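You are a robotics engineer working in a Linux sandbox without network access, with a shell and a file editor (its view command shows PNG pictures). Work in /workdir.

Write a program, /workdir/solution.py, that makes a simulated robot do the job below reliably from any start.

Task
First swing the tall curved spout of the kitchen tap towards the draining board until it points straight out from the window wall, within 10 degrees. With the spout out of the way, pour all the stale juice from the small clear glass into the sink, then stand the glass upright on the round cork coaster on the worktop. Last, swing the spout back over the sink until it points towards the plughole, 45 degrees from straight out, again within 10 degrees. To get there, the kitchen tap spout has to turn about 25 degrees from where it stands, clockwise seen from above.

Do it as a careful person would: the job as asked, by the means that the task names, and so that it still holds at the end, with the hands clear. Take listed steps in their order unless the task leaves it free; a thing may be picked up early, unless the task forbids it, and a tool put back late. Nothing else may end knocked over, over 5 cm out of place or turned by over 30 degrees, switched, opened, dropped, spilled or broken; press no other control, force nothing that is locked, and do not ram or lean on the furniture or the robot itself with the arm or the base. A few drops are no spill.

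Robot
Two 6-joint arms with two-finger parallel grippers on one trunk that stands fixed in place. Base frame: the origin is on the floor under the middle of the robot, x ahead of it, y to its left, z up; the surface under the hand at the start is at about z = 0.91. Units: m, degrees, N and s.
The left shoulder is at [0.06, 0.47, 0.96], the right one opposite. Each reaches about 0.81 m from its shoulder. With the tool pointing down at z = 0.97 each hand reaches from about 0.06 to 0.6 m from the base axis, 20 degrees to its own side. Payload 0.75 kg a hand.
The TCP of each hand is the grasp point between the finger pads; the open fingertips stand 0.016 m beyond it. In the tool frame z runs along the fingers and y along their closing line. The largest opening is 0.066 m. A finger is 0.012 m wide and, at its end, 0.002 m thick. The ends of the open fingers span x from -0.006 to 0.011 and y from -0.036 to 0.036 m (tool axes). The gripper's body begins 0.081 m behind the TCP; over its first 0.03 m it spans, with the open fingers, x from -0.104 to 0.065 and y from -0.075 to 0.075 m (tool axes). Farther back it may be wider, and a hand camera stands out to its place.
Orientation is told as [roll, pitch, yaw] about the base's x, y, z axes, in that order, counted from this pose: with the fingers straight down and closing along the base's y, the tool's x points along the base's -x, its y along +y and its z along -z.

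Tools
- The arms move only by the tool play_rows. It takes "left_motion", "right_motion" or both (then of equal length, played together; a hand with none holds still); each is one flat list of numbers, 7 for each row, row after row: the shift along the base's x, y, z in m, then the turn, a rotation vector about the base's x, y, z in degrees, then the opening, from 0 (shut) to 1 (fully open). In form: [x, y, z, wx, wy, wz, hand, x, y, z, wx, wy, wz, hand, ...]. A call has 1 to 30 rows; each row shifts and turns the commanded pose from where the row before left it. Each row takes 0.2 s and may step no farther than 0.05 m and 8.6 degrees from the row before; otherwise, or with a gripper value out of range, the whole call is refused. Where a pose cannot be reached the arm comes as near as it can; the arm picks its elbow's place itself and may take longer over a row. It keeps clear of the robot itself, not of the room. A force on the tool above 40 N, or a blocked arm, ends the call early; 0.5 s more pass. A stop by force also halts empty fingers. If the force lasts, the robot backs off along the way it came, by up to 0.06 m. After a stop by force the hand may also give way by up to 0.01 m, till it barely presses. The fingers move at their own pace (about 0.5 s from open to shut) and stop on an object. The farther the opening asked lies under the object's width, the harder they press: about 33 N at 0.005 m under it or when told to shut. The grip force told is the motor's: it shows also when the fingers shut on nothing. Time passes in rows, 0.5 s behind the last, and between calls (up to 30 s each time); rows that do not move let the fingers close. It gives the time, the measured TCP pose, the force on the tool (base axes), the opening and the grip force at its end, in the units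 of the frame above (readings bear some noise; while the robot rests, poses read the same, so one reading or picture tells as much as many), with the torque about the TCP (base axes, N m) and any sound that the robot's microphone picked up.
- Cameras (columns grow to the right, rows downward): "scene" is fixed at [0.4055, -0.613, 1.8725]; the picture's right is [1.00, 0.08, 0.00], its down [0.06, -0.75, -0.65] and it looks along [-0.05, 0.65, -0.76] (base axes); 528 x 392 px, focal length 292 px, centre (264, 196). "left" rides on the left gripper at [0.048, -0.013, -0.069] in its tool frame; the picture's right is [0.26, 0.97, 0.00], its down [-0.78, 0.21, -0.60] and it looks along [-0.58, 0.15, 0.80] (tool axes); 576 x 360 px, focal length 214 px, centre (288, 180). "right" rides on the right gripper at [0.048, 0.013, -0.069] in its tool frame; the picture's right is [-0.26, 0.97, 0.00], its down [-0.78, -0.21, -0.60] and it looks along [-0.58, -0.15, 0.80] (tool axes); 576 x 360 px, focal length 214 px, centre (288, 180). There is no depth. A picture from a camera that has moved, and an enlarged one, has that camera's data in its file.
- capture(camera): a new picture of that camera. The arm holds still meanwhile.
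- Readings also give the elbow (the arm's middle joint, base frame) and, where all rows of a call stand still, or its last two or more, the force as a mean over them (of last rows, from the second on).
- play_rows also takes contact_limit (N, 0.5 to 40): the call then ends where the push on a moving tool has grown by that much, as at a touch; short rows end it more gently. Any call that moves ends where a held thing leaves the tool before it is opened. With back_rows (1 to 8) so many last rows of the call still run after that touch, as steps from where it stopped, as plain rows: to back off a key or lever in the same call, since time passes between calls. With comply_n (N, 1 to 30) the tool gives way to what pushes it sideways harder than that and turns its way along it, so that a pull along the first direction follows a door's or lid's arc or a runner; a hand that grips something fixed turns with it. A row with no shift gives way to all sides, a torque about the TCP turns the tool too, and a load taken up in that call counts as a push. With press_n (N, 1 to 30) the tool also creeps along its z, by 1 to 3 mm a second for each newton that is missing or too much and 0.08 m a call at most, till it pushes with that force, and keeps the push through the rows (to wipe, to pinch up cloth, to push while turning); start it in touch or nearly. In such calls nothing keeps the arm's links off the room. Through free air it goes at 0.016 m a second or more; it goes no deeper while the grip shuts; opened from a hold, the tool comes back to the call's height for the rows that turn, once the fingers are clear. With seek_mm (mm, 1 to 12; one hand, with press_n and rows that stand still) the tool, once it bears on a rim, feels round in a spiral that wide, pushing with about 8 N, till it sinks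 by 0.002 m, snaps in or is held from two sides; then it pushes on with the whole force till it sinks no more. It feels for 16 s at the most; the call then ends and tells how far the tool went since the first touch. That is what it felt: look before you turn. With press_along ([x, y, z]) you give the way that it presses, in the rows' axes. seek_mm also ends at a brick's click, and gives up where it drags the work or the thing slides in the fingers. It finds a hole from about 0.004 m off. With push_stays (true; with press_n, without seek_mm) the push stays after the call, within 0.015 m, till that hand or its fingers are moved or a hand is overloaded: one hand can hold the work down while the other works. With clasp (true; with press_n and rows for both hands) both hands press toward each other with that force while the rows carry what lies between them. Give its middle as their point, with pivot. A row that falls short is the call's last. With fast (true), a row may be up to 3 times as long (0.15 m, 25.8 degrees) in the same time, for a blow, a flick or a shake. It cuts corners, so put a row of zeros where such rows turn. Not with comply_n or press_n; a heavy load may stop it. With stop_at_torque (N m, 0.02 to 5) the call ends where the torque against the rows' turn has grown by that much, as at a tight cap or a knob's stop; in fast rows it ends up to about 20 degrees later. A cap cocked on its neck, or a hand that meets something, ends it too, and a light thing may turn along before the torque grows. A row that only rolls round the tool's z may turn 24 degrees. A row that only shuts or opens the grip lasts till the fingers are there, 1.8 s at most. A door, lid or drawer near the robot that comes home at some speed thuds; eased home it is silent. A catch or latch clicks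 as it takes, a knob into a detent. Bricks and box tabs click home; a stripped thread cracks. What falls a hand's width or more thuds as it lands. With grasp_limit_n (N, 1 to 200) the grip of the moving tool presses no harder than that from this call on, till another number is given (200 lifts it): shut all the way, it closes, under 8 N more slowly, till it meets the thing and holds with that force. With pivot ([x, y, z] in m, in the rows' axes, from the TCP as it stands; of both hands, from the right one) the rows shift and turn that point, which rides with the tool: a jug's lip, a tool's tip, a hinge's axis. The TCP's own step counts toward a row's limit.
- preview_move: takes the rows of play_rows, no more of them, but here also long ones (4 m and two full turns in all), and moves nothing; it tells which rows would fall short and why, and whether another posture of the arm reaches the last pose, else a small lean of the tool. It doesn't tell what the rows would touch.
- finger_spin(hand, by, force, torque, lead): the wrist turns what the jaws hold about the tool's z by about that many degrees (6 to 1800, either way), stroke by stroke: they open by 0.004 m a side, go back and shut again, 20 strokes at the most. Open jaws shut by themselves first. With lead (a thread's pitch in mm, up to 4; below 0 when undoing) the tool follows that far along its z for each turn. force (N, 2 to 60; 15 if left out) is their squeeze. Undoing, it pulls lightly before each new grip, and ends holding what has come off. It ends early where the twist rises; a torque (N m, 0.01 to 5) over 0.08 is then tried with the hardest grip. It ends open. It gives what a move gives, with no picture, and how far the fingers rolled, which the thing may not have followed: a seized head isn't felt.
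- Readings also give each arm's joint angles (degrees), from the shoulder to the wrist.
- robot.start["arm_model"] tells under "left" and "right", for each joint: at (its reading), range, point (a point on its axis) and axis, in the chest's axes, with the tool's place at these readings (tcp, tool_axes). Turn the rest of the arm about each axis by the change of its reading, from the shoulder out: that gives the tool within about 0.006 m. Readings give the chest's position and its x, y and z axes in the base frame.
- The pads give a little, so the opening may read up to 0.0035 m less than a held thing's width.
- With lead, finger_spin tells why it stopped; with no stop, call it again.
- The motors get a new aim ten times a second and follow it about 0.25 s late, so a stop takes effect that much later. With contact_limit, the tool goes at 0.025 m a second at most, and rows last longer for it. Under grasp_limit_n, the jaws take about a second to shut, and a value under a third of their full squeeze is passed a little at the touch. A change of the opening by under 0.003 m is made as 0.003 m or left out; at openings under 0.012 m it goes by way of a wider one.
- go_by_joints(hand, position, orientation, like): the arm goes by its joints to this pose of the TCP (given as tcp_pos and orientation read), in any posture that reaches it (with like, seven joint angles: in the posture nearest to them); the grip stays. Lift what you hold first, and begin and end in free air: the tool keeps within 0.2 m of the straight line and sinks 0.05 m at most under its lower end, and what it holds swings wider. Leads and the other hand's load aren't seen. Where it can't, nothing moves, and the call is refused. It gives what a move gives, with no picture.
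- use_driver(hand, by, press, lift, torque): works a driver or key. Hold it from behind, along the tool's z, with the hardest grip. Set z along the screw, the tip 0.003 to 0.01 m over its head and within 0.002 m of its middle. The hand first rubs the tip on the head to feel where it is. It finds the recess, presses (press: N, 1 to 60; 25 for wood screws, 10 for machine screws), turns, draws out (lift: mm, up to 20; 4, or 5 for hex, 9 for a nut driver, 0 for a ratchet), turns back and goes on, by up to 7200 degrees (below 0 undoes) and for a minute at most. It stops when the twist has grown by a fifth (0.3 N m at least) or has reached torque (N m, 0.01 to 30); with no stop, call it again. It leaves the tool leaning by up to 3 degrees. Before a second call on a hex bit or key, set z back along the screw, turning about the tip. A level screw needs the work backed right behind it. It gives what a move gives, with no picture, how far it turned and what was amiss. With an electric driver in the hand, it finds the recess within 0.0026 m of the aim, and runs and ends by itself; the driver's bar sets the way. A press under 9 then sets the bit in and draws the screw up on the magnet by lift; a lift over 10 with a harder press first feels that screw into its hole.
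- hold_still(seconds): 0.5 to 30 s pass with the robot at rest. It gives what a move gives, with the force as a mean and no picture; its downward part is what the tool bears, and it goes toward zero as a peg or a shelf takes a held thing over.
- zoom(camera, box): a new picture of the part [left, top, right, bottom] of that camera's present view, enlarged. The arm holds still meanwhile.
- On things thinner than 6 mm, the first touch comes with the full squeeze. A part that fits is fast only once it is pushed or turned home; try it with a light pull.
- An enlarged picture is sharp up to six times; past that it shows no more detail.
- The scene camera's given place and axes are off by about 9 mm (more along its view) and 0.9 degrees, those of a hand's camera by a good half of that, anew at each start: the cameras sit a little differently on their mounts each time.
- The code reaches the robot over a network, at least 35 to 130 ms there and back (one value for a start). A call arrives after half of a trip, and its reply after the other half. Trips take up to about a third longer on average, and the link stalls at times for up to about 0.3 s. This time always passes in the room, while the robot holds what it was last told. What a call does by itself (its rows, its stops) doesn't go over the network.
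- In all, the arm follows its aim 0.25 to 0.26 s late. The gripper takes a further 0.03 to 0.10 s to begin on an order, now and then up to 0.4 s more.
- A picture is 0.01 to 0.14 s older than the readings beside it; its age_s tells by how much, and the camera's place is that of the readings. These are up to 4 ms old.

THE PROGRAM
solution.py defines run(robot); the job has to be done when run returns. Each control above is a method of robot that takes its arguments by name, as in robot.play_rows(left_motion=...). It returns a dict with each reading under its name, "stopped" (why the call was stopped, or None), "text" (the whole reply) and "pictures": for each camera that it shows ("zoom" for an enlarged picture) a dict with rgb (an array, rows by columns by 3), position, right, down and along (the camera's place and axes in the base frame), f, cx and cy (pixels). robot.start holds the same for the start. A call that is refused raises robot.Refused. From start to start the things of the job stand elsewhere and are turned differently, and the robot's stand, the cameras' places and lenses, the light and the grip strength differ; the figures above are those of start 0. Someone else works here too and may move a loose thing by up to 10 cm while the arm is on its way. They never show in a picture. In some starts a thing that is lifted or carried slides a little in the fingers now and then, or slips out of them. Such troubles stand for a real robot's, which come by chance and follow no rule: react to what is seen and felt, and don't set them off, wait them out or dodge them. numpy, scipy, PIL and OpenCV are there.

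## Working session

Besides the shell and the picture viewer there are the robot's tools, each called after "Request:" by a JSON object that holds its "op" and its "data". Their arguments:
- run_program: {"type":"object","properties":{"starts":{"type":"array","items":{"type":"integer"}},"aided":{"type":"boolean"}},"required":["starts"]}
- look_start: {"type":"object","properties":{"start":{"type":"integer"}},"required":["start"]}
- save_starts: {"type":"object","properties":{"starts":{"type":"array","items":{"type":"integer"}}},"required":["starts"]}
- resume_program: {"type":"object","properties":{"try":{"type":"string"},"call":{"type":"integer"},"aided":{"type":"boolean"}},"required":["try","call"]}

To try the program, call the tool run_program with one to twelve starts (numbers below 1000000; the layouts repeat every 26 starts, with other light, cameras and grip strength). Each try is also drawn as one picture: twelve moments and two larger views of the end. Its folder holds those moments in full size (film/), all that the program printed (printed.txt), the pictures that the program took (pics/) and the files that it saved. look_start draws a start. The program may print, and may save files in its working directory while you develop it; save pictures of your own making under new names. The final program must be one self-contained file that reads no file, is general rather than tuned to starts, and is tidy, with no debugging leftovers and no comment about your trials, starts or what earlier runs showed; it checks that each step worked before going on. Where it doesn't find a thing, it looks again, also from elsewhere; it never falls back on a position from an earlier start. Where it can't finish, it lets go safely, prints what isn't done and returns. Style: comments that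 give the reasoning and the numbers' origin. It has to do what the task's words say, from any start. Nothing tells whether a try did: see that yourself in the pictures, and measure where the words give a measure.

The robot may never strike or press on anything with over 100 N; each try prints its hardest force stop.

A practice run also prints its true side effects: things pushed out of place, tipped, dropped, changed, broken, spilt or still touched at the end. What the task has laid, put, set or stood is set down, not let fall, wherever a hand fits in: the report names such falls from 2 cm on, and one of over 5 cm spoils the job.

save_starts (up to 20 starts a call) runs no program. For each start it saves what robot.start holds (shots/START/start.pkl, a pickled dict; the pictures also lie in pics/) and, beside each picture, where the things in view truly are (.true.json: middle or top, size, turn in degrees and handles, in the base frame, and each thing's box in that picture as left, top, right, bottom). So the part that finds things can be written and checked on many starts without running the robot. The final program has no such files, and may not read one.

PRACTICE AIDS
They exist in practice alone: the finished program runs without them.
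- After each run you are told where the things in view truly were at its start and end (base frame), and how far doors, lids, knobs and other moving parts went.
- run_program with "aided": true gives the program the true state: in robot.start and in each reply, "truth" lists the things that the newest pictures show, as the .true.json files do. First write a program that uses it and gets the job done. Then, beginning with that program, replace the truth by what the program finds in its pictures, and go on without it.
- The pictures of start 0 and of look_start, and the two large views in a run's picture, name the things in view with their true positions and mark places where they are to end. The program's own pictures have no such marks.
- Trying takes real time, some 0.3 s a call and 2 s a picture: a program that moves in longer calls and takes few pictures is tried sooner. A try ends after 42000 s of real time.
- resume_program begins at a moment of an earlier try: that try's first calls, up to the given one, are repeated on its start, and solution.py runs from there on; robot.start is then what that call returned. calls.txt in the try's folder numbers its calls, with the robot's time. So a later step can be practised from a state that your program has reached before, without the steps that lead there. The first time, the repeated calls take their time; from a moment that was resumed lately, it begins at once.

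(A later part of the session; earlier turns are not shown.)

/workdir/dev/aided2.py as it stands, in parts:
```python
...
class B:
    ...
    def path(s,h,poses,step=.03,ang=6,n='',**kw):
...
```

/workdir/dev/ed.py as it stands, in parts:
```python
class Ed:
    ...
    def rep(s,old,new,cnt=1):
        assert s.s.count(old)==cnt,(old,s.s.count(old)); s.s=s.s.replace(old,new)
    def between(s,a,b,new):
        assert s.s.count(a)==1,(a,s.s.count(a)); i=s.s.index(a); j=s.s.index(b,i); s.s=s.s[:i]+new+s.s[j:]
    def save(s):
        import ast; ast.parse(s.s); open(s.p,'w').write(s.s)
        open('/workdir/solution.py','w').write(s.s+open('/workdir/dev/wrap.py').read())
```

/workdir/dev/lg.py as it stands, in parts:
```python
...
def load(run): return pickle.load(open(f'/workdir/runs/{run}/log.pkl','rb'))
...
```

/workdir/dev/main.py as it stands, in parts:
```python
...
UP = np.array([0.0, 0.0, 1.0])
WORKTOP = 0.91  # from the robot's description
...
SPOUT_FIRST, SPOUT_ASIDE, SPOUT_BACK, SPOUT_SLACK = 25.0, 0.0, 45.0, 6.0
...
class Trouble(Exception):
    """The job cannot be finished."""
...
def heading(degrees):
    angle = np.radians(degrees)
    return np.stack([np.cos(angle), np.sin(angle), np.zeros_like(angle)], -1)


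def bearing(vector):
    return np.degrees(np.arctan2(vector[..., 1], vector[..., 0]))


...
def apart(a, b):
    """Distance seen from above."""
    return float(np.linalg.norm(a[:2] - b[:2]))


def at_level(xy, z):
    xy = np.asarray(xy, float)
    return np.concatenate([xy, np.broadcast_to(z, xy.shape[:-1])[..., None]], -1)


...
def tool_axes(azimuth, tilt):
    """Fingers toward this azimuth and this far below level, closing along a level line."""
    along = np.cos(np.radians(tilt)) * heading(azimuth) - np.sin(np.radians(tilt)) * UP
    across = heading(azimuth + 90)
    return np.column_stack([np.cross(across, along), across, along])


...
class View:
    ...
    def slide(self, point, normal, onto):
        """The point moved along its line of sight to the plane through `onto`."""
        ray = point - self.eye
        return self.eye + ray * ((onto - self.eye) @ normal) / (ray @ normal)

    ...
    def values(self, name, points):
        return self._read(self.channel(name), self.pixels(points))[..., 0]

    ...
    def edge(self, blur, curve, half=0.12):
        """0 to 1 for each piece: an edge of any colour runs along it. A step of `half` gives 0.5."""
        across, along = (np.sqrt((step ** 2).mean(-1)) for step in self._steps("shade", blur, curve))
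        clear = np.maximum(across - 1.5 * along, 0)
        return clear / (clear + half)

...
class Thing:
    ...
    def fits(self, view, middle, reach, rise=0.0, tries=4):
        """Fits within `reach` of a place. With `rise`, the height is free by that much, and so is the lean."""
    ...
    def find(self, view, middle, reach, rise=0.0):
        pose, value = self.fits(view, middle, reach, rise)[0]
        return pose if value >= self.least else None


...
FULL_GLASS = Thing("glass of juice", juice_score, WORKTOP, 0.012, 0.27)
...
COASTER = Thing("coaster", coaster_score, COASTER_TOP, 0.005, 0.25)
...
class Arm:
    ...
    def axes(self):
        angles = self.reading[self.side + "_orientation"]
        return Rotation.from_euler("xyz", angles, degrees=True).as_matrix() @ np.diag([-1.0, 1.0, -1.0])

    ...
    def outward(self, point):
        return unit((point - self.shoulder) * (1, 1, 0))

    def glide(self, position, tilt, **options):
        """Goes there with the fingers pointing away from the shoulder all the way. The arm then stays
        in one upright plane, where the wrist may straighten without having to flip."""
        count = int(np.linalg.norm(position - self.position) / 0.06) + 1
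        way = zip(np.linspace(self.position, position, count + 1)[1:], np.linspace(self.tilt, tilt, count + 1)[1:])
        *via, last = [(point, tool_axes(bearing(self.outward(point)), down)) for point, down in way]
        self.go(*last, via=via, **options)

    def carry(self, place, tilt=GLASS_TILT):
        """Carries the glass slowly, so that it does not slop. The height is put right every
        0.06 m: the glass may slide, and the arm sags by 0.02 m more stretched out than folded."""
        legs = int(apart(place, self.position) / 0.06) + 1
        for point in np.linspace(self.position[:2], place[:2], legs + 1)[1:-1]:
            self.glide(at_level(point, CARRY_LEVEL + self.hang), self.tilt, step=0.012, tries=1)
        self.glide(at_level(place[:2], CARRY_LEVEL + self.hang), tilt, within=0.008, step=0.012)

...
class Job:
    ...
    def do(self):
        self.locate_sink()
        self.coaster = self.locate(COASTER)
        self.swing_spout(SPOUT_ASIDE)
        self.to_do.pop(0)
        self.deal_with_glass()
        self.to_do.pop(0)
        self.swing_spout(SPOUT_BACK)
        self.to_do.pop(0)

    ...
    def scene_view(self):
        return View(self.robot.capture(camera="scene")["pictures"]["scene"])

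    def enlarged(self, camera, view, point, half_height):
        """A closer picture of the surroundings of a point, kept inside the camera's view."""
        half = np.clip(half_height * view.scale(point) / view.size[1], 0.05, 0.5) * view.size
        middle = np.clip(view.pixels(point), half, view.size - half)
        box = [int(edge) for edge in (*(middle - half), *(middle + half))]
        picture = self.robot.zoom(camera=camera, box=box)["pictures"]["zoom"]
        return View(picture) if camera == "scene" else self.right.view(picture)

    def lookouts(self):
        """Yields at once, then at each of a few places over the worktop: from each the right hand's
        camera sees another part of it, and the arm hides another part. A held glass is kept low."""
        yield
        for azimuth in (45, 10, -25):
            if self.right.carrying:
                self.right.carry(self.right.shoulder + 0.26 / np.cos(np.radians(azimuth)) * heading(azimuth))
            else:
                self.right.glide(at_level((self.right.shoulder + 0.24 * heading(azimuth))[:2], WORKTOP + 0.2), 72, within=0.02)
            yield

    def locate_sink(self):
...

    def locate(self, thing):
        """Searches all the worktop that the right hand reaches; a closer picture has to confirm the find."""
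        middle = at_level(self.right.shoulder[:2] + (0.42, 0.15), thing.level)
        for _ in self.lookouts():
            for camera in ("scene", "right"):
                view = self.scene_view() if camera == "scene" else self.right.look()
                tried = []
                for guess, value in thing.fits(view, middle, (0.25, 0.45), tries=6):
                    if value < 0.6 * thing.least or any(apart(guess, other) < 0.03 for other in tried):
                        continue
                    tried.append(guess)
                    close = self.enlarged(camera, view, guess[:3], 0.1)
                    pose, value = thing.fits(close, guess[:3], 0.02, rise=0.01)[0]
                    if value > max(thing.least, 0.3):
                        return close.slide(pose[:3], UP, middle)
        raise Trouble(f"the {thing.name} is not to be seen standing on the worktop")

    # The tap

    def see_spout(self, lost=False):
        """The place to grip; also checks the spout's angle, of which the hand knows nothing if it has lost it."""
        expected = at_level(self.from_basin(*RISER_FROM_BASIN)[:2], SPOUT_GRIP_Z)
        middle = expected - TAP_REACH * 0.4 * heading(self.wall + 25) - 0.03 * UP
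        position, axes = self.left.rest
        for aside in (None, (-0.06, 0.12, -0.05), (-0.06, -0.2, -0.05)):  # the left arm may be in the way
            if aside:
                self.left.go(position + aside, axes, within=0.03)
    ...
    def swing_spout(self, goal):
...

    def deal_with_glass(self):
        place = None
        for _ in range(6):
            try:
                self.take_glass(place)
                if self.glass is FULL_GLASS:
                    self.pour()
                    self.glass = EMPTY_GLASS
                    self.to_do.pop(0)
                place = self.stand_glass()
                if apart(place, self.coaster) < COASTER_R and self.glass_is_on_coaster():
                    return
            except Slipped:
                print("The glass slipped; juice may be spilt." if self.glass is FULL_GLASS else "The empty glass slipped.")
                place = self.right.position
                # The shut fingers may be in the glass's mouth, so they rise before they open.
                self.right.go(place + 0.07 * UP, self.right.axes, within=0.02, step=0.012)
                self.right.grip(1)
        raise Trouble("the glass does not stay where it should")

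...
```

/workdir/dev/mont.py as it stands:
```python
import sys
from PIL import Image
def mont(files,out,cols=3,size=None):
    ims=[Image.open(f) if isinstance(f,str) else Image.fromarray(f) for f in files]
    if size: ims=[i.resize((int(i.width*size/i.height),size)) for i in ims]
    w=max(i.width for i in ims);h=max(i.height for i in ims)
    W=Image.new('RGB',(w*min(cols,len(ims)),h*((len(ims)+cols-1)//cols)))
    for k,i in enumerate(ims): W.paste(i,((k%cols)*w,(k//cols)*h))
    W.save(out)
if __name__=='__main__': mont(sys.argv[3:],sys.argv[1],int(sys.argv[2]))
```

```bash
cd /workdir && ls | head -50; ls -d tries/* 2>/dev/null | tail -15; cat dev/pm.py; cat dev/t80.py | head -30; cat dev/ed.py
```

```text
__pycache__
dev
pics
runs
shots
solution.py
start0
tab.py
import sys,cv2; sys.path.insert(0,'/workdir/dev')
from mont import mont
ims=[]
for a in sys.argv[2:]:
    if 'start' in a: run=a
    else: ims.append(cv2.imread(f'/workdir/runs/{run}/pics/{a}.png')[...,::-1].copy())
mont(ims,'/workdir/pics/a.png',int(sys.argv[1]))
import sys, json, glob, numpy as np, cv2
sys.path.insert(0,'/workdir/dev')
import main as M
def pic(p):
    d=json.load(open(p[:-4]+'.json')); d['rgb']=cv2.imread(p)[...,::-1].copy(); return d
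def fit(view, riser, reach):
    free=float(reach>0)
    return M.search(lambda poses, blur: M.tap_score(view, poses, blur), (2.2, 1.5, 0.9), (*riser, 30),
                         (reach, reach, 0, 45), (0.006 * free, 0.006 * free, 0.008 * free, 1 + free), 16)
if __name__=='__main__':
    r='runs/022_start1067/pics/'
    basin,wall=M.find_sink(M.View(pic(r+'001_scene.png')))
    exp=M.at_level((basin+0.212*M.heading(wall)+0.247*M.heading(wall+90))[:2],1.22)
    print('basin',basin.round(3),wall,'exp',exp.round(3))
    f=fit(M.View(pic(r+'004_zoom.png')),exp,0.04)
    for p,v in f[:4]: print('first',p.round(3),round(v,3))
    for n in ('025','028','030'):
        v=M.View(pic(r+n+'_zoom.png'))
        for reach in (0,0.012,0.04):
            p,val=fit(v,f[0][0][:3] if reach<0.03 else exp,reach)[0]; print(n,reach,p.round(3),round(val,3))
class Ed:
    def __init__(s,p='/workdir/dev/main.py'): s.p=p; s.s=open(p).read()
    def rep(s,old,new,cnt=1):
        assert s.s.count(old)==cnt,(old,s.s.count(old)); s.s=s.s.replace(old,new)
    def between(s,a,b,new):
        assert s.s.count(a)==1,(a,s.s.count(a)); i=s.s.index(a); j=s.s.index(b,i); s.s=s.s[:i]+new+s.s[j:]
    def save(s):
        import ast; ast.parse(s.s); open(s.p,'w').write(s.s)
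        open('/workdir/solution.py','w').write(s.s+open('/workdir/dev/wrap.py').read())
```

```bash
cd /workdir && ls runs | tail -30; ls runs/034_start1104 runs/034_start1104/pics; cat runs/034_start1104/calls.txt | tail -30 | cut -c1-160
```

```text
032_start1082
032_start1083
032_start1084
032_start1085
032_start1086
032_start2048
033_start1067
033_start1081
033_start1083
033_start1087
033_start1088
033_start1089
033_start1090
033_start1091
033_start1092
033_start1093
033_start1094
033_start2063
034_start1095
034_start1096
034_start1097
034_start1098
034_start1099
034_start1100
034_start1101
034_start1102
034_start1103
034_start1104
034_start1105
034_start1106
runs/034_start1104:
calls.txt
film
film.png
pics
printed.txt
solution.py

runs/034_start1104/pics:
000_left.json
000_left.png
000_right.json
000_right.png
000_scene.json
000_scene.png
001_scene.json
001_scene.png
002_scene.json
002_scene.png
003_zoom.json
003_zoom.png
004_zoom.json
004_zoom.png
007_left.json
007_left.png
009_left.json
009_left.png
011_left.json
011_left.png
014_left.json
014_left.png
026_zoom.json
026_zoom.png
027_scene.json
027_scene.png
028_zoom.json
028_zoom.png
029_zoom.json
029_zoom.png
030_right.json
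030_right.png
031_zoom.json
031_zoom.png
033_scene.json
033_scene.png
034_zoom.json
034_zoom.png
035_zoom.json
035_zoom.png
036_right.json
036_right.png
038_scene.json
038_scene.png
039_zoom.json
039_zoom.png
040_zoom.json
040_zoom.png
041_right.json
041_right.png
043_scene.json
043_scene.png
044_zoom.json
044_zoom.png
045_zoom.json
045_zoom.png
046_right.json
046_right.png
15 19.3 s play_rows
16 22.4 s play_rows
17 23.5 s play_rows
18 24.9 s play_rows
19 27.1 s play_rows
20 30.3 s play_rows
21 30.4 s zoom
22 34.8 s capture
23 35.0 s zoom
24 35.3 s zoom
25 35.6 s capture
26 35.9 s zoom
27 38.8 s play_rows
28 38.9 s capture
29 39.1 s zoom
30 39.4 s zoom
31 39.8 s capture
32 41.9 s play_rows
33 42.0 s capture
34 42.2 s zoom
35 42.6 s zoom
36 43.0 s capture
37 45.4 s play_rows
38 45.5 s capture
39 45.7 s zoom
40 46.0 s zoom
41 46.3 s capture
42 47.7 s play_rows
43 49.6 s play_rows
44 50.4 s play_rows
```

```bash
cd /workdir && python dev/pm.py 3 034_start1104 002_scene 027_scene 030_right 036_right 041_right 046_right
```

```text
(no output)
```

View /workdir/pics/a.png

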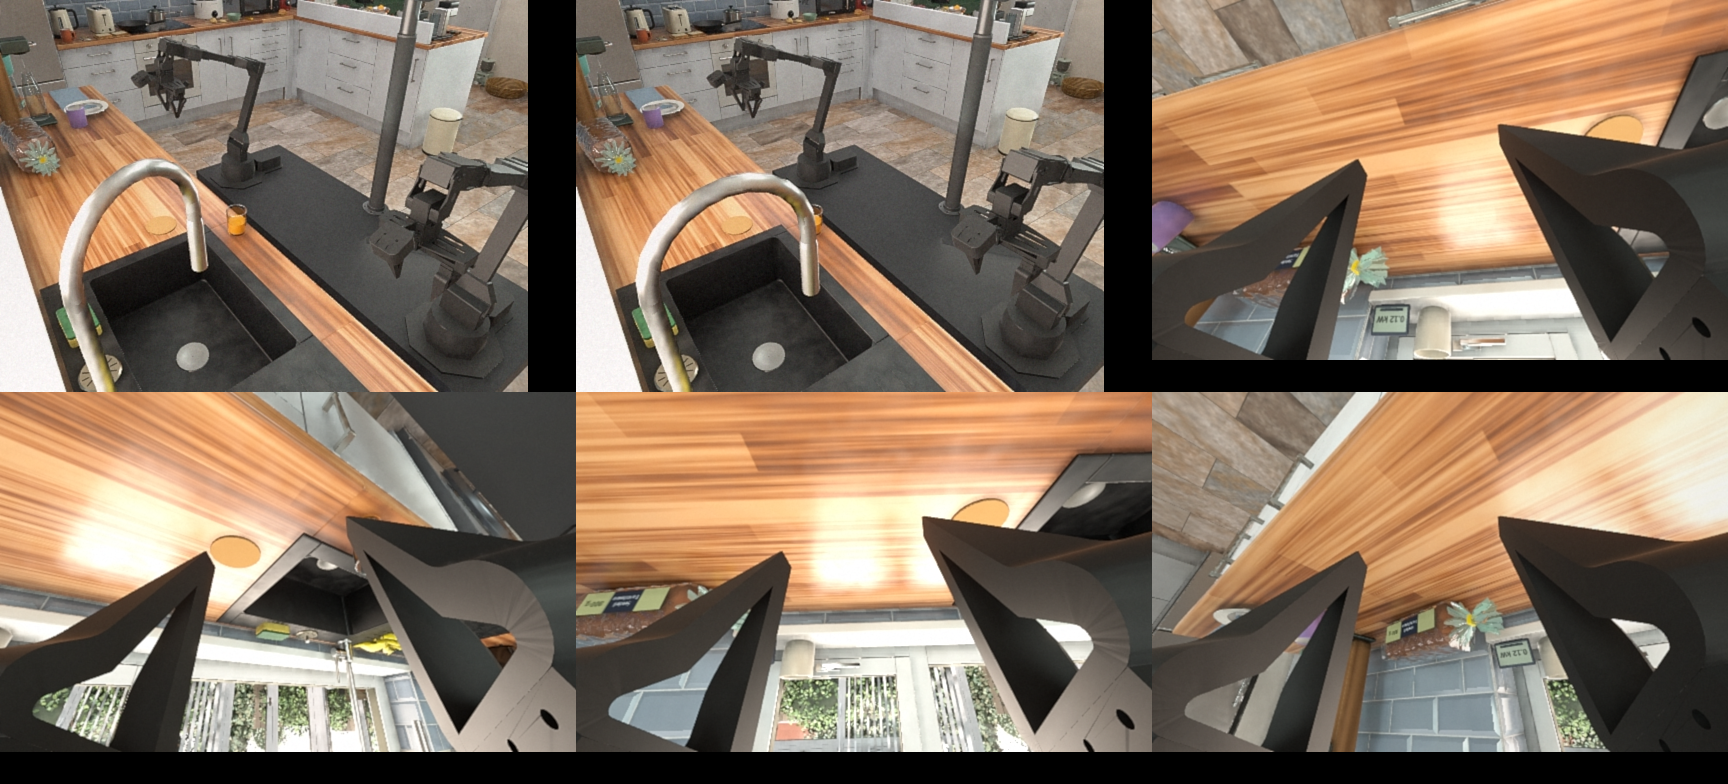

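```bash
cd /workdir && cat > dev/t90.py <<'EOF'
import sys; sys.path.insert(0,'/workdir/dev')
import numpy as np, cv2, main as M
from t80 import pic
# finger mask of right camera, drawn by hand from the picture (with margin)
mask=np.zeros((360,576),np.uint8)
cv2.fillPoly(mask,[np.array([(210,152),(222,170),(180,360),(0,360),(0,270)]),np.array([(342,116),(576,140),(576,360),(440,360),(342,135)])],1)
cam=np.array([0.048,0.013,-0.069]); cax=np.array([[-0.26,0.97,0],[-0.78,-0.21,-0.60],[-0.58,-0.15,0.80]])
sh=np.array([0.06,-0.47,0.96])
xs=np.arange(0.2,0.66,0.02); ys=np.arange(0.1,-0.62,-0.02)
def vis(pos,axes,p):
    eye=pos+axes@cam; A=cax@axes.T
    pts=np.array([p+np.r_[0.027*np.cos(a),0.027*np.sin(a),z] for a in np.linspace(0,6.28,12) for z in (0,0.045)])
    s=(pts-eye)@A.T
    if (s[:,2]<0.02).any(): return 0
    px=np.array([288,180])+214*s[:,:2]/s[:,2:]
    ok=(px[:,0]>3)&(px[:,0]<573)&(px[:,1]>3)&(px[:,1]<357)
    m=np.array([o and not mask[int(q[1]),int(q[0])] for o,q in zip(ok,px)])
    return m.mean()>0.9
def look(az,r=0.24,h=0.2,t=72): return M.at_level((sh+r*M.heading(az))[:2],0.91+h),M.tool_axes(az,t)
def show(ls):
    ls=[(np.array([0.3,-0.47,1.158]),M.tool_axes(0,90))]+ls
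    print('      y:',' '.join(f'{abs(y)*100:2.0f}' for y in ys))
    for x in xs[::-1]:
        print(f'x {x:.2f}  ',' '.join(f'{sum(vis(p,a,np.array([x,y,0.91])) for p,a in ls):2d}'.replace(' 0',' .') for y in ys))
show([look(45),look(10),look(-25)])
show([look(45),look(62,0.3),look(10),look(-25)])
show([look(60,0.3),look(35,0.3),look(10,0.3),look(-25,0.3)])
EOF
python dev/t90.py
```

```text
      y: 10  8  6  4  2  0  2  4  6  8 10 12 14 16 18 20 22 24 26 28 30 32 34 36 38 40 42 44 46 48 50 52 54 56 58 60
x 0.64    1  1  1  1  1  1  1  1  1  1  1  1  1  1  1  1  .  .  .  .  1  1  1  1  1  2  2  2  2  3  3  3  2  2  1  1
x 0.62    1  1  1  1  1  1  1  1  1  1  1  1  1  1  1  1  1  .  .  .  1  1  1  1  1  2  2  2  3  3  3  3  2  2  1  1
x 0.60    1  1  1  1  1  1  1  1  1  1  1  1  1  1  1  1  1  .  .  .  .  1  1  1  1  2  2  2  3  3  3  3  2  1  1  1
x 0.58    1  1  1  1  1  1  1  1  1  1  1  1  1  1  1  1  1  .  .  .  .  1  1  1  2  2  2  3  3  3  3  2  2  1  1  1
x 0.56    1  1  1  1  1  1  1  1  1  1  1  1  1  1  1  1  1  .  .  .  .  .  1  1  2  2  3  3  3  3  3  2  1  1  1  1
x 0.54    1  1  1  1  1  1  1  1  1  1  1  1  1  1  1  1  1  .  .  .  .  .  1  1  2  2  4  3  3  3  3  2  1  1  1  1
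x 0.52    1  1  1  1  1  1  1  1  1  1  1  1  1  1  1  1  1  .  .  .  .  .  .  1  2  3  4  4  3  3  3  2  1  1  1  1
x 0.50    1  1  1  1  1  1  1  1  1  1  1  1  1  1  1  1  1  1  .  .  .  .  .  1  1  3  4  4  4  3  2  1  1  1  1  1
x 0.48    .  1  1  1  1  1  1  1  1  1  1  1  1  1  1  1  1  1  .  .  .  .  .  .  2  3  3  4  4  3  2  1  1  1  1  1
x 0.46    .  .  .  1  1  1  1  1  1  1  1  1  1  1  1  1  1  1  .  .  .  .  .  .  2  3  3  4  4  4  2  1  1  1  1  1
x 0.44    .  .  .  .  1  1  1  1  1  2  1  1  1  1  1  1  1  1  .  .  .  .  .  1  2  2  3  4  4  4  3  2  1  1  1  .
x 0.42    .  .  .  .  .  .  1  1  1  1  2  2  2  2  2  2  1  1  1  .  .  .  .  1  2  2  2  4  4  3  3  3  2  1  2  1
x 0.40    .  .  .  .  .  .  .  .  1  1  1  2  2  2  3  3  3  3  1  1  .  .  1  2  2  2  2  3  4  3  3  3  3  2  2  2
x 0.38    .  .  .  .  .  .  .  .  .  1  1  1  2  2  3  3  3  3  3  3  3  1  1  2  2  2  2  3  3  3  3  3  3  3  3  2
x 0.36    .  .  .  .  .  .  .  .  .  .  .  1  1  2  2  3  3  3  3  3  3  3  3  3  2  2  3  3  3  2  2  3  3  3  3  3
x 0.34    .  .  .  .  .  .  .  .  .  .  .  .  .  1  2  3  3  3  3  3  3  3  3  3  3  3  3  3  2  2  2  2  3  3  3  3
x 0.32    .  .  .  .  .  .  .  .  .  .  .  .  .  .  1  1  1  1  2  2  2  2  2  3  3  3  3  2  2  2  2  2  2  3  3  3
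x 0.30    .  .  .  .  .  .  .  .  .  .  .  .  .  .  .  1  1  1  1  1  1  2  2  2  2  1  1  1  1  1  1  1  1  1  3  3
x 0.28    .  .  .  .  .  .  .  .  .  .  .  .  .  .  .  1  1  1  1  1  1  1  1  .  .  1  1  1  1  1  1  1  1  1  1  2
x 0.26    .  .  .  .  .  .  .  .  .  .  .  .  .  .  1  1  1  1  1  1  1  1  .  .  .  .  .  .  .  1  1  1  1  1  1  1
x 0.24    .  .  .  .  .  .  .  .  .  .  .  .  .  .  1  1  1  1  1  1  .  .  .  .  .  .  .  .  .  .  .  .  .  1  1  1
x 0.22    .  .  .  .  .  .  .  .  .  .  .  .  1  1  1  1  1  1  .  .  .  .  .  .  .  .  .  .  .  .  .  .  .  .  .  .
x 0.20    .  .  .  .  .  .  .  .  .  1  1  1  1  1  1  1  .  .  .  .  .  .  .  .  .  .  .  .  .  .  .  .  .  .  .  .
      y: 10  8  6  4  2  0  2  4  6  8 10 12 14 16 18 20 22 24 26 28 30 32 34 36 38 40 42 44 46 48 50 52 54 56 58 60
x 0.64    2  2  2  2  1  1  1  1  1  1  1  1  1  1  1  1  .  1  1  1  2  1  1  1  1  2  2  2  2  3  3  3  2  2  1  1
x 0.62    2  2  2  2  1  1  1  1  1  1  1  1  1  1  1  1  1  1  1  1  2  1  1  1  1  2  2  2  3  3  3  3  2  2  1  1
x 0.60    2  2  2  2  2  1  1  1  1  1  1  1  1  1  1  1  1  1  1  1  1  1  1  1  1  2  2  2  3  3  3  3  2  1  1  1
x 0.58    2  2  2  2  2  2  1  1  1  1  1  1  1  1  1  1  1  1  1  1  1  1  1  1  2  2  2  3  3  3  3  2  2  1  1  1
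x 0.56    2  2  2  2  2  2  1  1  1  1  1  1  1  1  1  1  1  1  1  1  1  .  1  1  2  2  3  3  3  3  3  2  1  1  1  1
x 0.54    2  2  2  2  2  2  1  1  1  1  1  1  1  1  1  1  2  1  1  1  1  .  1  1  2  2  4  3  3  3  3  2  1  1  1  1
x 0.52    2  2  2  2  2  2  2  1  1  1  1  1  1  1  1  1  2  1  1  1  1  .  .  1  2  3  4  4  3  3  3  2  1  1  1  1
x 0.50    2  2  2  2  2  2  2  2  1  1  1  1  1  1  1  1  2  2  1  1  1  .  .  1  1  3  4  4  4  3  2  1  1  1  1  1
x 0.48    1  2  2  2  2  2  2  2  1  1  1  1  1  1  1  1  2  2  1  1  1  .  .  .  2  3  3  4  4  3  2  1  1  1  1  1
x 0.46    1  1  1  2  2  2  2  2  2  1  1  1  1  1  1  1  2  2  1  1  1  .  .  .  2  3  3  4  4  4  2  1  1  1  1  1
x 0.44    1  1  1  1  2  2  2  2  2  2  1  1  1  1  1  2  2  2  1  1  1  1  .  1  2  2  3  4  4  4  3  2  1  1  1  .
x 0.42    1  1  1  1  1  1  2  2  2  2  2  2  2  2  2  3  2  2  2  1  1  1  .  1  2  2  2  4  4  3  3  3  2  1  2  1
x 0.40    1  1  1  1  1  1  1  1  2  2  1  2  2  2  3  4  4  4  2  2  1  1  1  2  2  2  2  3  4  3  3  3  3  2  2  2
x 0.38    1  1  1  1  1  1  1  1  1  2  2  1  2  2  3  4  4  4  4  4  4  2  1  2  2  2  2  3  3  3  3  3  3  3  3  2
x 0.36    1  1  1  1  1  1  1  1  1  1  1  2  1  2  3  4  4  4  4  4  4  4  3  3  2  2  3  3  3  2  2  3  3  3  3  3
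x 0.34    1  1  1  1  1  1  1  1  1  1  1  1  1  2  3  4  4  4  4  4  4  3  3  3  3  3  3  3  2  2  2  2  3  3  3  3
x 0.32    1  1  1  1  1  1  1  1  1  1  1  1  1  1  2  2  2  2  3  3  2  2  2  3  3  3  3  2  2  2  2  2  2  3  3  3
x 0.30    1  1  1  1  1  1  1  1  1  1  1  1  1  1  1  2  2  2  2  1  1  2  2  2  2  1  1  1  1  1  1  1  1  1  3  3
x 0.28    .  .  .  1  1  1  1  1  1  1  1  1  1  1  1  2  2  2  1  1  1  1  1  .  .  1  1  1  1  1  1  1  1  1  1  2
x 0.26    .  .  .  .  .  .  1  1  1  1  1  1  1  1  2  2  2  1  1  1  1  1  .  .  .  .  .  .  .  1  1  1  1  1  1  1
x 0.24    .  .  .  .  .  .  .  .  .  1  1  1  1  1  2  2  1  1  1  1  .  .  .  .  .  .  .  .  .  .  .  .  .  1  1  1
x 0.22    .  .  .  .  .  .  .  .  .  1  1  1  2  2  2  1  1  1  .  .  .  .  .  .  .  .  .  .  .  .  .  .  .  .  .  .
x 0.20    .  .  .  .  .  .  .  .  .  2  2  2  2  2  1  1  .  .  .  .  .  .  .  .  .  .  .  .  .  .  .  .  .  .  .  .
      y: 10  8  6  4  2  0  2  4  6  8 10 12 14 16 18 20 22 24 26 28 30 32 34 36 38 40 42 44 46 48 50 52 54 56 58 60
x 0.64    1  1  2  2  2  1  1  1  1  1  1  1  1  1  1  1  1  1  2  2  1  2  1  1  1  3  2  2  2  2  3  3  2  2  2  1
x 0.62    1  1  1  2  2  2  1  1  1  1  1  1  1  1  1  1  1  1  2  2  1  2  1  1  1  3  3  2  2  3  3  3  2  2  2  1
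x 0.60    1  1  1  1  1  2  1  1  1  1  1  1  1  1  1  1  1  1  2  2  1  1  1  1  1  3  3  3  3  3  3  3  2  2  1  1
x 0.58    1  1  1  1  1  1  2  1  1  1  1  1  1  1  1  1  1  1  2  2  1  1  1  1  1  2  3  3  4  3  3  2  2  2  1  1
x 0.56    1  1  1  1  1  1  1  1  1  1  1  1  1  1  1  1  1  2  2  2  1  1  .  1  1  1  3  4  4  4  3  2  2  1  1  1
x 0.54    1  1  1  1  1  1  1  1  1  1  1  1  1  1  1  1  1  2  2  2  1  1  .  1  1  1  4  4  4  4  3  2  2  1  1  1
x 0.52    1  1  1  1  1  1  1  1  .  1  1  1  1  1  1  1  1  2  2  2  1  1  .  1  1  2  4  4  4  4  3  2  1  1  1  1
x 0.50    1  1  1  1  1  1  1  1  1  .  1  1  1  1  1  1  1  2  2  2  1  1  .  1  2  2  3  4  4  4  4  3  1  1  1  2
x 0.48    1  1  1  1  1  1  1  1  1  .  1  2  2  1  1  1  2  2  2  2  2  1  .  .  2  2  2  3  4  4  4  2  2  2  2  2
x 0.46    1  1  1  1  1  1  1  1  1  1  .  1  1  2  2  2  3  2  2  2  2  2  .  2  2  2  2  3  3  4  4  3  3  3  2  2
x 0.44    1  1  1  1  1  1  1  1  1  1  .  .  1  1  2  2  3  3  3  3  3  2  1  2  2  2  2  3  3  3  3  3  3  3  3  2
x 0.42    1  1  1  1  1  1  1  1  1  1  1  .  .  2  3  3  3  3  3  3  3  3  2  2  2  2  2  3  3  3  2  2  3  3  3  2
x 0.40    1  1  1  1  1  1  1  1  1  1  1  .  .  .  2  4  4  4  3  3  3  3  2  2  2  2  2  3  3  3  2  2  2  3  3  2
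x 0.38    1  1  1  1  1  1  1  1  1  1  1  1  .  .  1  3  3  3  3  3  3  2  2  2  2  2  2  3  2  2  2  2  2  2  3  2
x 0.36    1  1  1  1  1  1  1  1  1  1  1  1  1  1  2  3  3  3  3  3  3  3  2  2  1  .  1  1  1  1  1  1  1  2  2  3
x 0.34    1  1  1  1  1  1  1  1  1  1  1  1  1  1  1  3  3  3  3  3  3  2  1  1  1  1  1  1  1  1  1  1  1  1  1  1
x 0.32    1  1  1  1  1  1  1  1  1  1  2  2  2  2  2  2  2  2  3  2  1  1  1  1  1  1  1  1  1  1  1  1  1  1  1  1
x 0.30    .  .  .  1  2  2  2  2  2  2  2  2  2  2  2  2  2  1  1  .  .  1  1  1  1  1  1  1  1  1  1  1  1  1  1  1
x 0.28    .  .  1  1  1  1  2  2  2  2  2  2  2  2  1  1  1  1  .  .  .  .  .  .  .  1  1  1  1  1  1  1  1  1  1  1
x 0.26    .  .  .  .  .  1  1  1  1  2  2  1  1  1  1  1  1  .  .  .  .  .  .  .  .  .  .  .  .  1  1  1  1  1  1  1
x 0.24    .  .  .  .  .  .  .  1  .  .  1  1  1  1  1  1  .  .  .  .  .  .  .  .  .  .  .  .  .  .  .  .  .  1  1  1
x 0.22    .  .  .  .  .  .  .  .  .  .  1  1  1  1  1  .  .  .  .  .  .  .  .  .  .  .  .  .  .  .  .  .  .  .  .  .
x 0.20    .  .  .  .  .  .  .  .  .  .  1  1  1  1  .  .  .  .  .  .  .  .  .  .  .  .  .  .  .  .  .  .  .  .  .  .
```

```bash
cd /workdir && sed -i '/^show(\[/d' dev/t90.py && cat >> dev/t90.py <<'EOF'
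show([look(45),look(62,0.3),look(28,0.32),look(10),look(-25)])
show([look(45,0.24),look(64,0.27),look(28,0.27),look(10),look(-25)])
show([look(a,0.26) for a in (45,64,28,8,-25)])
EOF
python dev/t90.py
```

```text
      y: 10  8  6  4  2  0  2  4  6  8 10 12 14 16 18 20 22 24 26 28 30 32 34 36 38 40 42 44 46 48 50 52 54 56 58 60
x 0.64    2  2  2  2  1  1  1  1  1  2  2  2  2  2  2  2  1  2  2  2  3  2  2  1  1  2  2  2  2  3  3  3  2  3  2  2
x 0.62    2  2  2  2  1  1  1  1  1  1  2  2  2  2  2  2  2  2  2  2  3  2  2  1  1  2  2  2  3  3  3  3  3  3  2  2
x 0.60    2  2  2  2  2  1  1  1  1  1  1  2  2  2  2  2  2  2  2  2  2  2  1  1  1  2  2  2  3  3  3  4  3  2  2  2
x 0.58    2  2  2  2  2  2  1  1  1  1  1  1  2  2  2  2  2  2  2  2  2  2  2  1  2  2  2  3  3  3  4  3  3  2  2  2
x 0.56    2  2  2  2  2  2  1  1  1  1  1  1  1  2  2  2  2  2  2  2  2  1  1  1  2  2  3  3  3  4  4  3  2  2  2  2
x 0.54    2  2  2  2  2  2  1  1  1  1  1  1  1  2  2  2  3  2  2  2  2  1  2  1  2  2  4  3  4  4  4  3  2  2  2  1
x 0.52    2  2  2  2  2  2  2  1  1  1  1  1  1  1  2  2  3  2  2  2  2  1  1  1  2  3  4  5  4  4  4  3  2  2  1  1
x 0.50    2  2  2  2  2  2  2  2  1  1  1  1  1  1  1  2  3  3  2  2  2  1  1  2  1  4  5  5  5  4  3  2  2  2  1  1
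x 0.48    1  2  2  2  2  2  2  2  1  1  1  1  1  1  1  1  3  3  2  2  2  1  1  1  3  4  4  5  5  4  3  2  2  1  1  1
x 0.46    1  1  1  2  2  2  2  2  2  1  1  1  1  1  1  1  2  3  2  2  2  1  1  1  3  4  4  5  5  5  3  2  1  1  1  1
x 0.44    1  1  1  1  2  2  2  2  2  2  1  1  1  1  1  2  2  3  2  2  2  2  1  2  3  3  4  5  5  5  4  3  1  1  1  .
x 0.42    1  1  1  1  1  1  2  2  2  2  2  2  2  2  2  3  2  3  3  2  2  2  1  2  3  3  3  5  5  4  4  3  2  1  2  1
x 0.40    1  1  1  1  1  1  1  1  2  2  1  2  2  2  3  4  5  5  3  3  2  2  2  3  3  3  3  4  5  4  3  3  3  2  2  2
x 0.38    1  1  1  1  1  1  1  2  2  3  3  2  3  3  4  5  5  5  5  5  5  3  2  3  3  2  2  3  3  3  3  3  3  3  3  2
x 0.36    1  1  1  2  2  2  2  2  2  2  2  3  2  3  4  5  5  5  5  5  5  4  3  3  2  2  3  3  3  2  2  3  3  3  3  3
x 0.34    1  1  1  1  1  2  2  2  2  2  2  2  2  3  4  5  4  4  4  4  4  3  3  3  3  3  3  3  2  2  2  2  3  3  3  3
x 0.32    1  1  1  1  1  1  1  2  2  2  2  2  1  1  2  2  2  2  3  3  2  2  2  3  3  3  3  2  2  2  2  2  2  3  3  3
x 0.30    1  1  1  1  1  1  1  1  1  1  1  1  1  1  1  2  2  2  2  1  1  2  2  2  2  1  1  1  1  1  1  1  1  1  3  3
x 0.28    .  .  .  1  1  1  1  1  1  1  1  1  1  1  1  2  2  2  1  1  1  1  1  .  .  1  1  1  1  1  1  1  1  1  1  2
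x 0.26    .  .  .  .  .  .  1  1  1  1  1  1  1  1  2  2  2  1  1  1  1  1  .  .  .  .  .  .  .  1  1  1  1  1  1  1
x 0.24    .  .  .  .  .  .  .  .  .  1  1  1  1  1  2  2  1  1  1  1  .  .  .  .  .  .  .  .  .  .  .  .  .  1  1  1
x 0.22    .  .  .  .  .  .  .  .  .  1  1  1  2  2  2  1  1  1  .  .  .  .  .  .  .  .  .  .  .  .  .  .  .  .  .  .
x 0.20    .  .  .  .  .  .  .  .  .  2  2  2  2  2  1  1  .  .  .  .  .  .  .  .  .  .  .  .  .  .  .  .  .  .  .  .
      y: 10  8  6  4  2  0  2  4  6  8 10 12 14 16 18 20 22 24 26 28 30 32 34 36 38 40 42 44 46 48 50 52 54 56 58 60
x 0.64    2  2  2  1  1  1  1  1  2  2  2  2  2  2  2  2  1  1  2  2  3  2  2  2  1  2  2  2  2  3  3  3  2  2  1  1
x 0.62    2  2  2  2  1  1  1  1  1  2  2  2  2  2  2  2  2  1  2  2  3  2  2  2  1  2  2  2  3  3  3  3  2  2  1  2
x 0.60    2  2  2  2  2  1  1  1  1  1  2  2  2  2  2  2  2  1  2  2  2  3  2  2  1  2  2  2  3  3  3  3  2  1  2  2
x 0.58    2  2  2  2  2  1  1  1  1  1  1  2  2  2  2  2  2  2  2  2  2  3  2  2  2  2  2  3  3  3  3  2  2  2  2  2
x 0.56    2  2  2  2  2  2  1  1  1  1  1  1  2  2  2  2  2  2  2  2  2  2  2  2  2  2  3  3  3  3  3  2  2  2  2  2
x 0.54    2  2  2  2  2  2  1  1  1  1  1  1  1  2  2  2  2  2  2  2  2  2  2  2  2  2  4  3  3  3  3  3  2  2  2  2
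x 0.52    2  2  2  2  2  2  2  1  1  1  1  1  1  1  2  2  2  2  2  2  2  2  1  2  2  3  4  4  3  3  4  3  2  2  2  2
x 0.50    2  2  2  2  2  2  2  1  1  1  1  1  1  1  2  2  2  3  2  2  2  2  1  2  1  3  4  4  4  4  3  2  2  2  2  2
x 0.48    1  2  2  2  2  2  2  2  1  1  1  1  1  1  1  2  3  3  2  2  2  2  1  1  2  3  3  4  5  4  3  2  2  2  2  2
x 0.46    1  1  1  2  2  2  2  2  1  1  1  1  1  1  1  1  3  3  2  2  2  2  1  1  3  3  3  5  5  5  3  2  2  2  2  1
x 0.44    1  1  1  1  2  2  2  2  2  2  1  1  1  1  1  1  2  3  2  2  2  2  1  2  3  3  4  5  5  5  4  3  2  2  1  .
x 0.42    1  1  1  1  1  1  2  2  2  2  2  2  2  2  2  2  2  2  3  2  2  2  1  2  3  3  3  5  5  4  4  4  3  2  2  1
x 0.40    1  1  1  1  1  1  1  1  2  2  1  2  2  2  3  3  4  4  3  3  2  2  2  3  3  3  3  4  5  4  4  4  4  2  2  2
x 0.38    1  1  1  1  1  1  1  1  1  2  2  1  2  2  3  3  4  4  5  5  5  3  2  3  3  3  3  4  4  4  4  4  4  3  3  2
x 0.36    1  1  1  1  1  1  1  1  1  1  1  2  1  2  2  4  4  5  5  5  5  5  4  4  3  3  4  4  4  3  3  4  3  3  3  3
x 0.34    1  1  1  1  1  1  1  1  1  1  1  1  1  2  3  5  5  5  5  5  5  5  4  4  4  4  4  3  2  2  2  2  3  3  3  3
x 0.32    1  1  1  1  2  2  2  2  2  2  2  2  2  2  3  3  3  3  4  4  4  4  3  3  3  3  3  2  2  2  2  2  2  3  3  3
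x 0.30    1  1  1  1  1  1  2  2  2  2  2  2  2  2  2  3  3  3  3  2  2  2  2  2  2  1  1  1  1  1  1  1  1  1  3  3
x 0.28    1  1  1  1  1  1  1  1  2  2  2  2  2  2  1  2  2  2  2  2  1  1  1  .  .  1  1  1  1  1  1  1  1  1  1  2
x 0.26    .  1  1  1  1  1  1  1  1  1  1  1  1  1  2  2  2  2  2  1  1  1  .  .  .  .  .  .  .  1  1  1  1  1  1  1
x 0.24    .  .  .  .  .  .  1  1  1  1  1  1  1  1  2  2  2  2  1  1  .  .  .  .  .  .  .  .  .  .  .  .  .  1  1  1
x 0.22    .  .  .  .  .  .  .  .  .  1  1  1  2  2  2  2  2  1  .  .  .  .  .  .  .  .  .  .  .  .  .  .  .  .  .  .
x 0.20    .  .  .  .  .  .  .  .  .  1  1  2  2  2  2  2  .  .  .  .  .  .  .  .  .  .  .  .  .  .  .  .  .  .  .  .
      y: 10  8  6  4  2  0  2  4  6  8 10 12 14 16 18 20 22 24 26 28 30 32 34 36 38 40 42 44 46 48 50 52 54 56 58 60
x 0.64    2  2  2  2  1  1  1  1  2  2  2  2  2  2  2  2  1  1  2  2  2  3  2  2  2  2  2  2  3  3  3  2  2  2  2  1
x 0.62    2  2  2  2  1  1  1  1  1  2  2  2  2  2  2  2  1  1  2  2  2  2  2  2  2  2  2  3  3  3  3  2  2  2  1  1
x 0.60    2  2  2  2  2  1  1  1  1  1  2  2  2  2  2  2  1  1  2  2  2  2  2  2  2  2  3  3  3  3  3  2  2  2  1  2
x 0.58    2  2  2  2  2  1  1  1  1  1  1  2  2  2  2  2  1  1  2  2  2  2  1  2  2  3  3  3  3  3  3  2  2  1  2  2
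x 0.56    2  2  2  2  2  2  1  1  1  1  1  1  2  2  2  2  1  1  2  2  2  2  1  2  1  3  4  3  3  3  2  2  2  2  2  2
x 0.54    2  2  2  2  2  2  2  1  1  1  1  1  1  2  2  2  2  2  2  2  2  2  1  2  1  3  4  4  3  3  2  2  2  2  2  2
x 0.52    2  2  2  2  2  2  2  1  1  1  1  1  1  2  2  2  2  2  2  2  2  2  1  1  2  3  4  4  4  3  2  3  2  2  2  2
x 0.50    2  2  2  2  2  2  2  2  1  1  1  1  1  1  2  2  2  2  2  2  2  2  1  1  2  3  4  4  4  4  3  3  2  2  2  2
x 0.48    1  1  2  2  2  2  2  2  1  1  1  1  1  1  1  2  2  2  2  2  2  2  1  2  2  3  3  4  4  4  4  2  2  2  2  2
x 0.46    1  1  1  2  2  2  2  2  2  1  2  2  1  1  1  1  2  3  2  2  2  2  2  2  1  2  3  4  5  4  4  4  2  2  2  1
x 0.44    1  1  1  1  1  2  2  2  2  1  1  2  2  2  2  2  1  3  2  2  2  2  3  2  3  2  2  5  5  4  4  4  2  2  3  1
x 0.42    1  1  1  1  1  1  2  2  2  2  1  1  2  3  3  3  2  3  4  2  2  2  3  2  3  3  3  4  4  4  4  4  4  3  2  2
x 0.40    1  1  1  1  1  1  1  1  2  2  1  1  1  2  3  3  4  4  4  3  3  4  4  3  3  3  3  4  3  3  4  4  4  4  3  2
x 0.38    1  1  1  1  1  1  1  1  1  1  2  1  1  1  3  3  4  4  4  5  5  4  4  3  3  3  3  4  3  3  3  4  4  3  3  2
x 0.36    1  1  1  1  1  1  1  1  1  1  1  2  1  1  1  2  3  4  5  5  5  5  5  4  3  3  4  4  3  3  3  3  3  3  3  3
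x 0.34    1  1  1  1  1  1  1  1  1  1  1  1  1  1  1  3  3  3  4  4  4  4  4  3  3  4  4  3  3  3  2  2  2  3  3  3
x 0.32    1  1  1  1  2  2  2  2  2  2  2  2  2  2  3  3  3  3  4  4  4  4  3  3  3  1  1  1  1  1  1  1  1  2  3  3
x 0.30    1  1  1  1  1  2  2  2  2  2  2  2  2  2  3  3  3  3  3  3  3  3  2  1  1  1  1  1  1  1  1  1  1  1  1  1
x 0.28    1  1  1  1  1  1  1  2  2  2  2  2  2  2  3  3  2  2  2  2  2  .  .  .  .  1  1  1  1  1  1  1  1  1  1  1
x 0.26    1  1  1  1  1  1  1  1  1  2  2  2  1  1  2  2  2  2  2  2  .  .  .  .  .  .  .  .  .  1  1  1  1  1  1  1
x 0.24    .  .  .  .  .  1  1  1  1  1  1  1  2  2  2  2  2  2  1  .  .  .  .  .  .  .  .  .  .  .  .  .  .  1  1  1
x 0.22    .  .  .  .  .  .  .  .  .  2  2  2  2  2  2  2  1  1  .  .  .  .  .  .  .  .  .  .  .  .  .  .  .  .  .  .
x 0.20    .  .  .  .  .  .  1  1  1  1  1  2  2  2  1  1  1  .  .  .  .  .  .  .  .  .  .  .  .  .  .  .  .  .  .  .
```

```bash
cd /workdir && cp dev/main.py dev/main_034.py && python - <<'EOF'
import sys; sys.path.insert(0,'dev')
from ed import Ed
e=Ed()
e.rep('''        self.coaster = self.locate(COASTER)
        self.swing_spout(SPOUT_ASIDE)
        self.to_do.pop(0)
        self.deal_with_glass()
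''','''        self.coaster = self.locate(COASTER)
        glass = self.glimpse(FULL_GLASS, "scene")  # once it is swung, the spout may hide the glass
        self.swing_spout(SPOUT_ASIDE)
        self.to_do.pop(0)
        self.deal_with_glass(glass)
''')
e.rep('''        """Yields at once, then at each of a few places over the worktop: from each the right hand's
        camera sees another part of it, and the arm hides another part. A held glass is kept low."""
        yield
        for azimuth in (45, 10, -25):
            if self.right.carrying:
                self.right.carry(self.right.shoulder + 0.26 / np.cos(np.radians(azimuth)) * heading(azimuth))
            else:
                self.right.glide(at_level((self.right.shoulder + 0.24 * heading(azimuth))[:2], WORKTOP + 0.2), 72, within=0.02)
            yield
''','''        """Yields at once, then at each of a few places over the worktop: from each the right hand's camera sees
        another part of it, and the arm hides another part. A finger covers 20 degrees of the far worktop, so
        the places lie about that far apart. A held glass is kept low, and behind the worktop's edge."""
        yield
        for azimuth in (45, 10, -25) if self.right.carrying else (45, 64, 28, 8, -25):
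            if self.right.carrying:
                self.right.carry(self.right.shoulder + 0.26 / np.cos(np.radians(azimuth)) * heading(azimuth))
            else:
                self.right.glide(at_level((self.right.shoulder + 0.26 * heading(azimuth))[:2], WORKTOP + 0.2), 72, within=0.02)
            yield
''')
e.between('    def locate(self, thing):','    # The tap\n','''    def glimpse(self, thing, camera):
        """Searches a picture for all the worktop that the right hand reaches; a closer one has to confirm the find."""
        middle = at_level(self.right.shoulder[:2] + (0.42, 0.15), thing.level)
        view = self.scene_view() if camera == "scene" else self.right.look()
        tried = []
        for guess, value in thing.fits(view, middle, (0.25, 0.45), tries=6):
            if value < 0.6 * thing.least or any(apart(guess, other) < 0.03 for other in tried):
                continue
            tried.append(guess)
            close = self.enlarged(camera, view, guess[:3], 0.1)
            pose, value = thing.fits(close, guess[:3], 0.02, rise=0.01)[0]
            if value > max(thing.least, 0.3):
                return close.slide(pose[:3], UP, middle)
        return None

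    def locate(self, thing):
        for _ in self.lookouts():
            for camera in ("scene", "right"):
                place = self.glimpse(thing, camera)
                if place is not None:
                    return place
        raise Trouble(f"the {thing.name} is not to be seen standing on the worktop")

''')
e.rep('''    def deal_with_glass(self):
        place = None
''','''    def deal_with_glass(self, place):
''')
e.save()
EOF
cp dev/main.py solution.py; python -c "import solution"; diff dev/main_034.py dev/main.py; awk 'length>130' solution.py | head
```

```text
568a569
>         glass = self.glimpse(FULL_GLASS, "scene")  # once it is swung, the spout may hide the glass
571c572
<         self.deal_with_glass()
---
>         self.deal_with_glass(glass)
590,591c591,593
<         """Yields at once, then at each of a few places over the worktop: from each the right hand's
<         camera sees another part of it, and the arm hides another part. A held glass is kept low."""
---
>         """Yields at once, then at each of a few places over the worktop: from each the right hand's camera sees
>         another part of it, and the arm hides another part. A finger covers 20 degrees of the far worktop, so
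>         the places lie about that far apart. A held glass is kept low, and behind the worktop's edge."""
593c595
<         for azimuth in (45, 10, -25):
---
>         for azimuth in (45, 10, -25) if self.right.carrying else (45, 64, 28, 8, -25):
597c599
<                 self.right.glide(at_level((self.right.shoulder + 0.24 * heading(azimuth))[:2], WORKTOP + 0.2), 72, within=0.02)
---
>                 self.right.glide(at_level((self.right.shoulder + 0.26 * heading(azimuth))[:2], WORKTOP + 0.2), 72, within=0.02)
611,612c613,614
<     def locate(self, thing):
<         """Searches all the worktop that the right hand reaches; a closer picture has to confirm the find."""
---
>     def glimpse(self, thing, camera):
>         """Searches a picture for all the worktop that the right hand reaches; a closer one has to confirm the find."""
613a616,628
>         view = self.scene_view() if camera == "scene" else self.right.look()
>         tried = []
>         for guess, value in thing.fits(view, middle, (0.25, 0.45), tries=6):
>             if value < 0.6 * thing.least or any(apart(guess, other) < 0.03 for other in tried):
>                 continue
>             tried.append(guess)
>             close = self.enlarged(camera, view, guess[:3], 0.1)
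>             pose, value = thing.fits(close, guess[:3], 0.02, rise=0.01)[0]
>             if value > max(thing.least, 0.3):
>                 return close.slide(pose[:3], UP, middle)
>         return None
> 
>     def locate(self, thing):
616,625c631,633
<                 view = self.scene_view() if camera == "scene" else self.right.look()
<                 tried = []
<                 for guess, value in thing.fits(view, middle, (0.25, 0.45), tries=6):
<                     if value < 0.6 * thing.least or any(apart(guess, other) < 0.03 for other in tried):
<                         continue
<                     tried.append(guess)
<                     close = self.enlarged(camera, view, guess[:3], 0.1)
<                     pose, value = thing.fits(close, guess[:3], 0.02, rise=0.01)[0]
<                     if value > max(thing.least, 0.3):
<                         return close.slide(pose[:3], UP, middle)
---
>                 place = self.glimpse(thing, camera)
>                 if place is not None:
>                     return place
722,723c730
<     def deal_with_glass(self):
<         place = None
---
>     def deal_with_glass(self, place):
```

```bash
cd /workdir && python - <<'EOF'
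import sys; sys.path.insert(0,'dev')
from ed import Ed
e=Ed()
e.rep("A held glass is kept low, and behind the worktop's edge.","A held glass is kept low, and well over the worktop.")
e.save()
EOF
cp dev/main.py solution.py
cat >> solution.py <<'EOF'


_glimpse = Job.glimpse
def _blind(self, thing, camera):
    if thing is FULL_GLASS and camera == "scene":
        return None
    place = _glimpse(self, thing, camera)
    print("glimpse", thing.name, camera, None if place is None else place.round(3), "hand az", bearing(self.right.outward(self.right.position)).round())
    return place
Job.glimpse = _blind
EOF
ls shots/2000 shots/2000/pics; python - <<'EOF'
import json,glob,numpy as np
for s in range(2002,2028):
    f=glob.glob(f'/workdir/shots/{s}/pics/*scene*.true.json')[0]
    d=json.load(open(f))
    th=d if isinstance(d,list) else d.get('things',d)
    for t in (th if isinstance(th,list) else th.values()):
        n=t.get('name','')
        if 'glass' in n:
            p=t.get('middle') or t.get('top'); print(s,s%26,n,np.round(p,3),round(np.degrees(np.arctan2(p[1]+.47,p[0]-.06))),round(np.hypot(p[1]+.47,p[0]-.06),2))
EOF
```

```text
shots/2000:
pics
start.pkl

shots/2000/pics:
000_left.json
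000_left.png
000_left.true.json
000_right.json
000_right.png
000_right.true.json
000_scene.json
000_scene.png
000_scene.true.jsonTraceback (most recent call last):
  File "<stdin>", line 9, in <module>
    return _wrapfunc(a, 'round', decimals=decimals, out=out)
    return _wrapit(obj, method, *args, **kwds)
    result = getattr(arr, method)(*args, **kwds)
TypeError: unsupported operand type(s) for *: 'NoneType' and 'float'
```

```bash
cd /workdir && head -c 900 shots/2002/pics/000_scene.true.json
```

```text
{"time_s": 0.0, "things": [{"name": "kitchen tap spout", "centre": [0.696, 0.309, 1.279], "handles": [[0.582, 0.256, 1.28]], "moves": "turns", "axis": [0.0, 0.0, 1.0], "pivot": [0.772, 0.345, 1.007], "now": 25.0, "shut_open": [0.0, 60.0], "box": [43, 111, 157, 254]}, {"name": "small glass", "centre": [0.359, -0.223, 0.948], "size": [0.06, 0.06, 0.075], "yaw": 163.0, "tilt": 0, "foot_top_z": [0.91, 0.985], "box": [323, 201, 344, 231]}, {"name": "kitchen sink", "top": [0.56, 0.098, 0.748], "size": [0.4, 0.27], "yaw": -90.0, "box": [146, 197, 302, 327]}, {"name": "coaster", "centre": [0.503, -0.347, 0.913], "size": [0.09, 0.09, 0.006], "yaw": -178.0, "tilt": 0, "foot_top_z": [0.91, 0.916], "box": [302, 181, 327, 198]}, {"name": "cutlery top drawer", "centre": [0.476, -0.458, 0.779], "handles": [[0.248, -0.458, 0.802]], "moves": "slides", "axis": [-1.0, 0.0, 0.0], "now": 0.0, "shut_open": [0
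```

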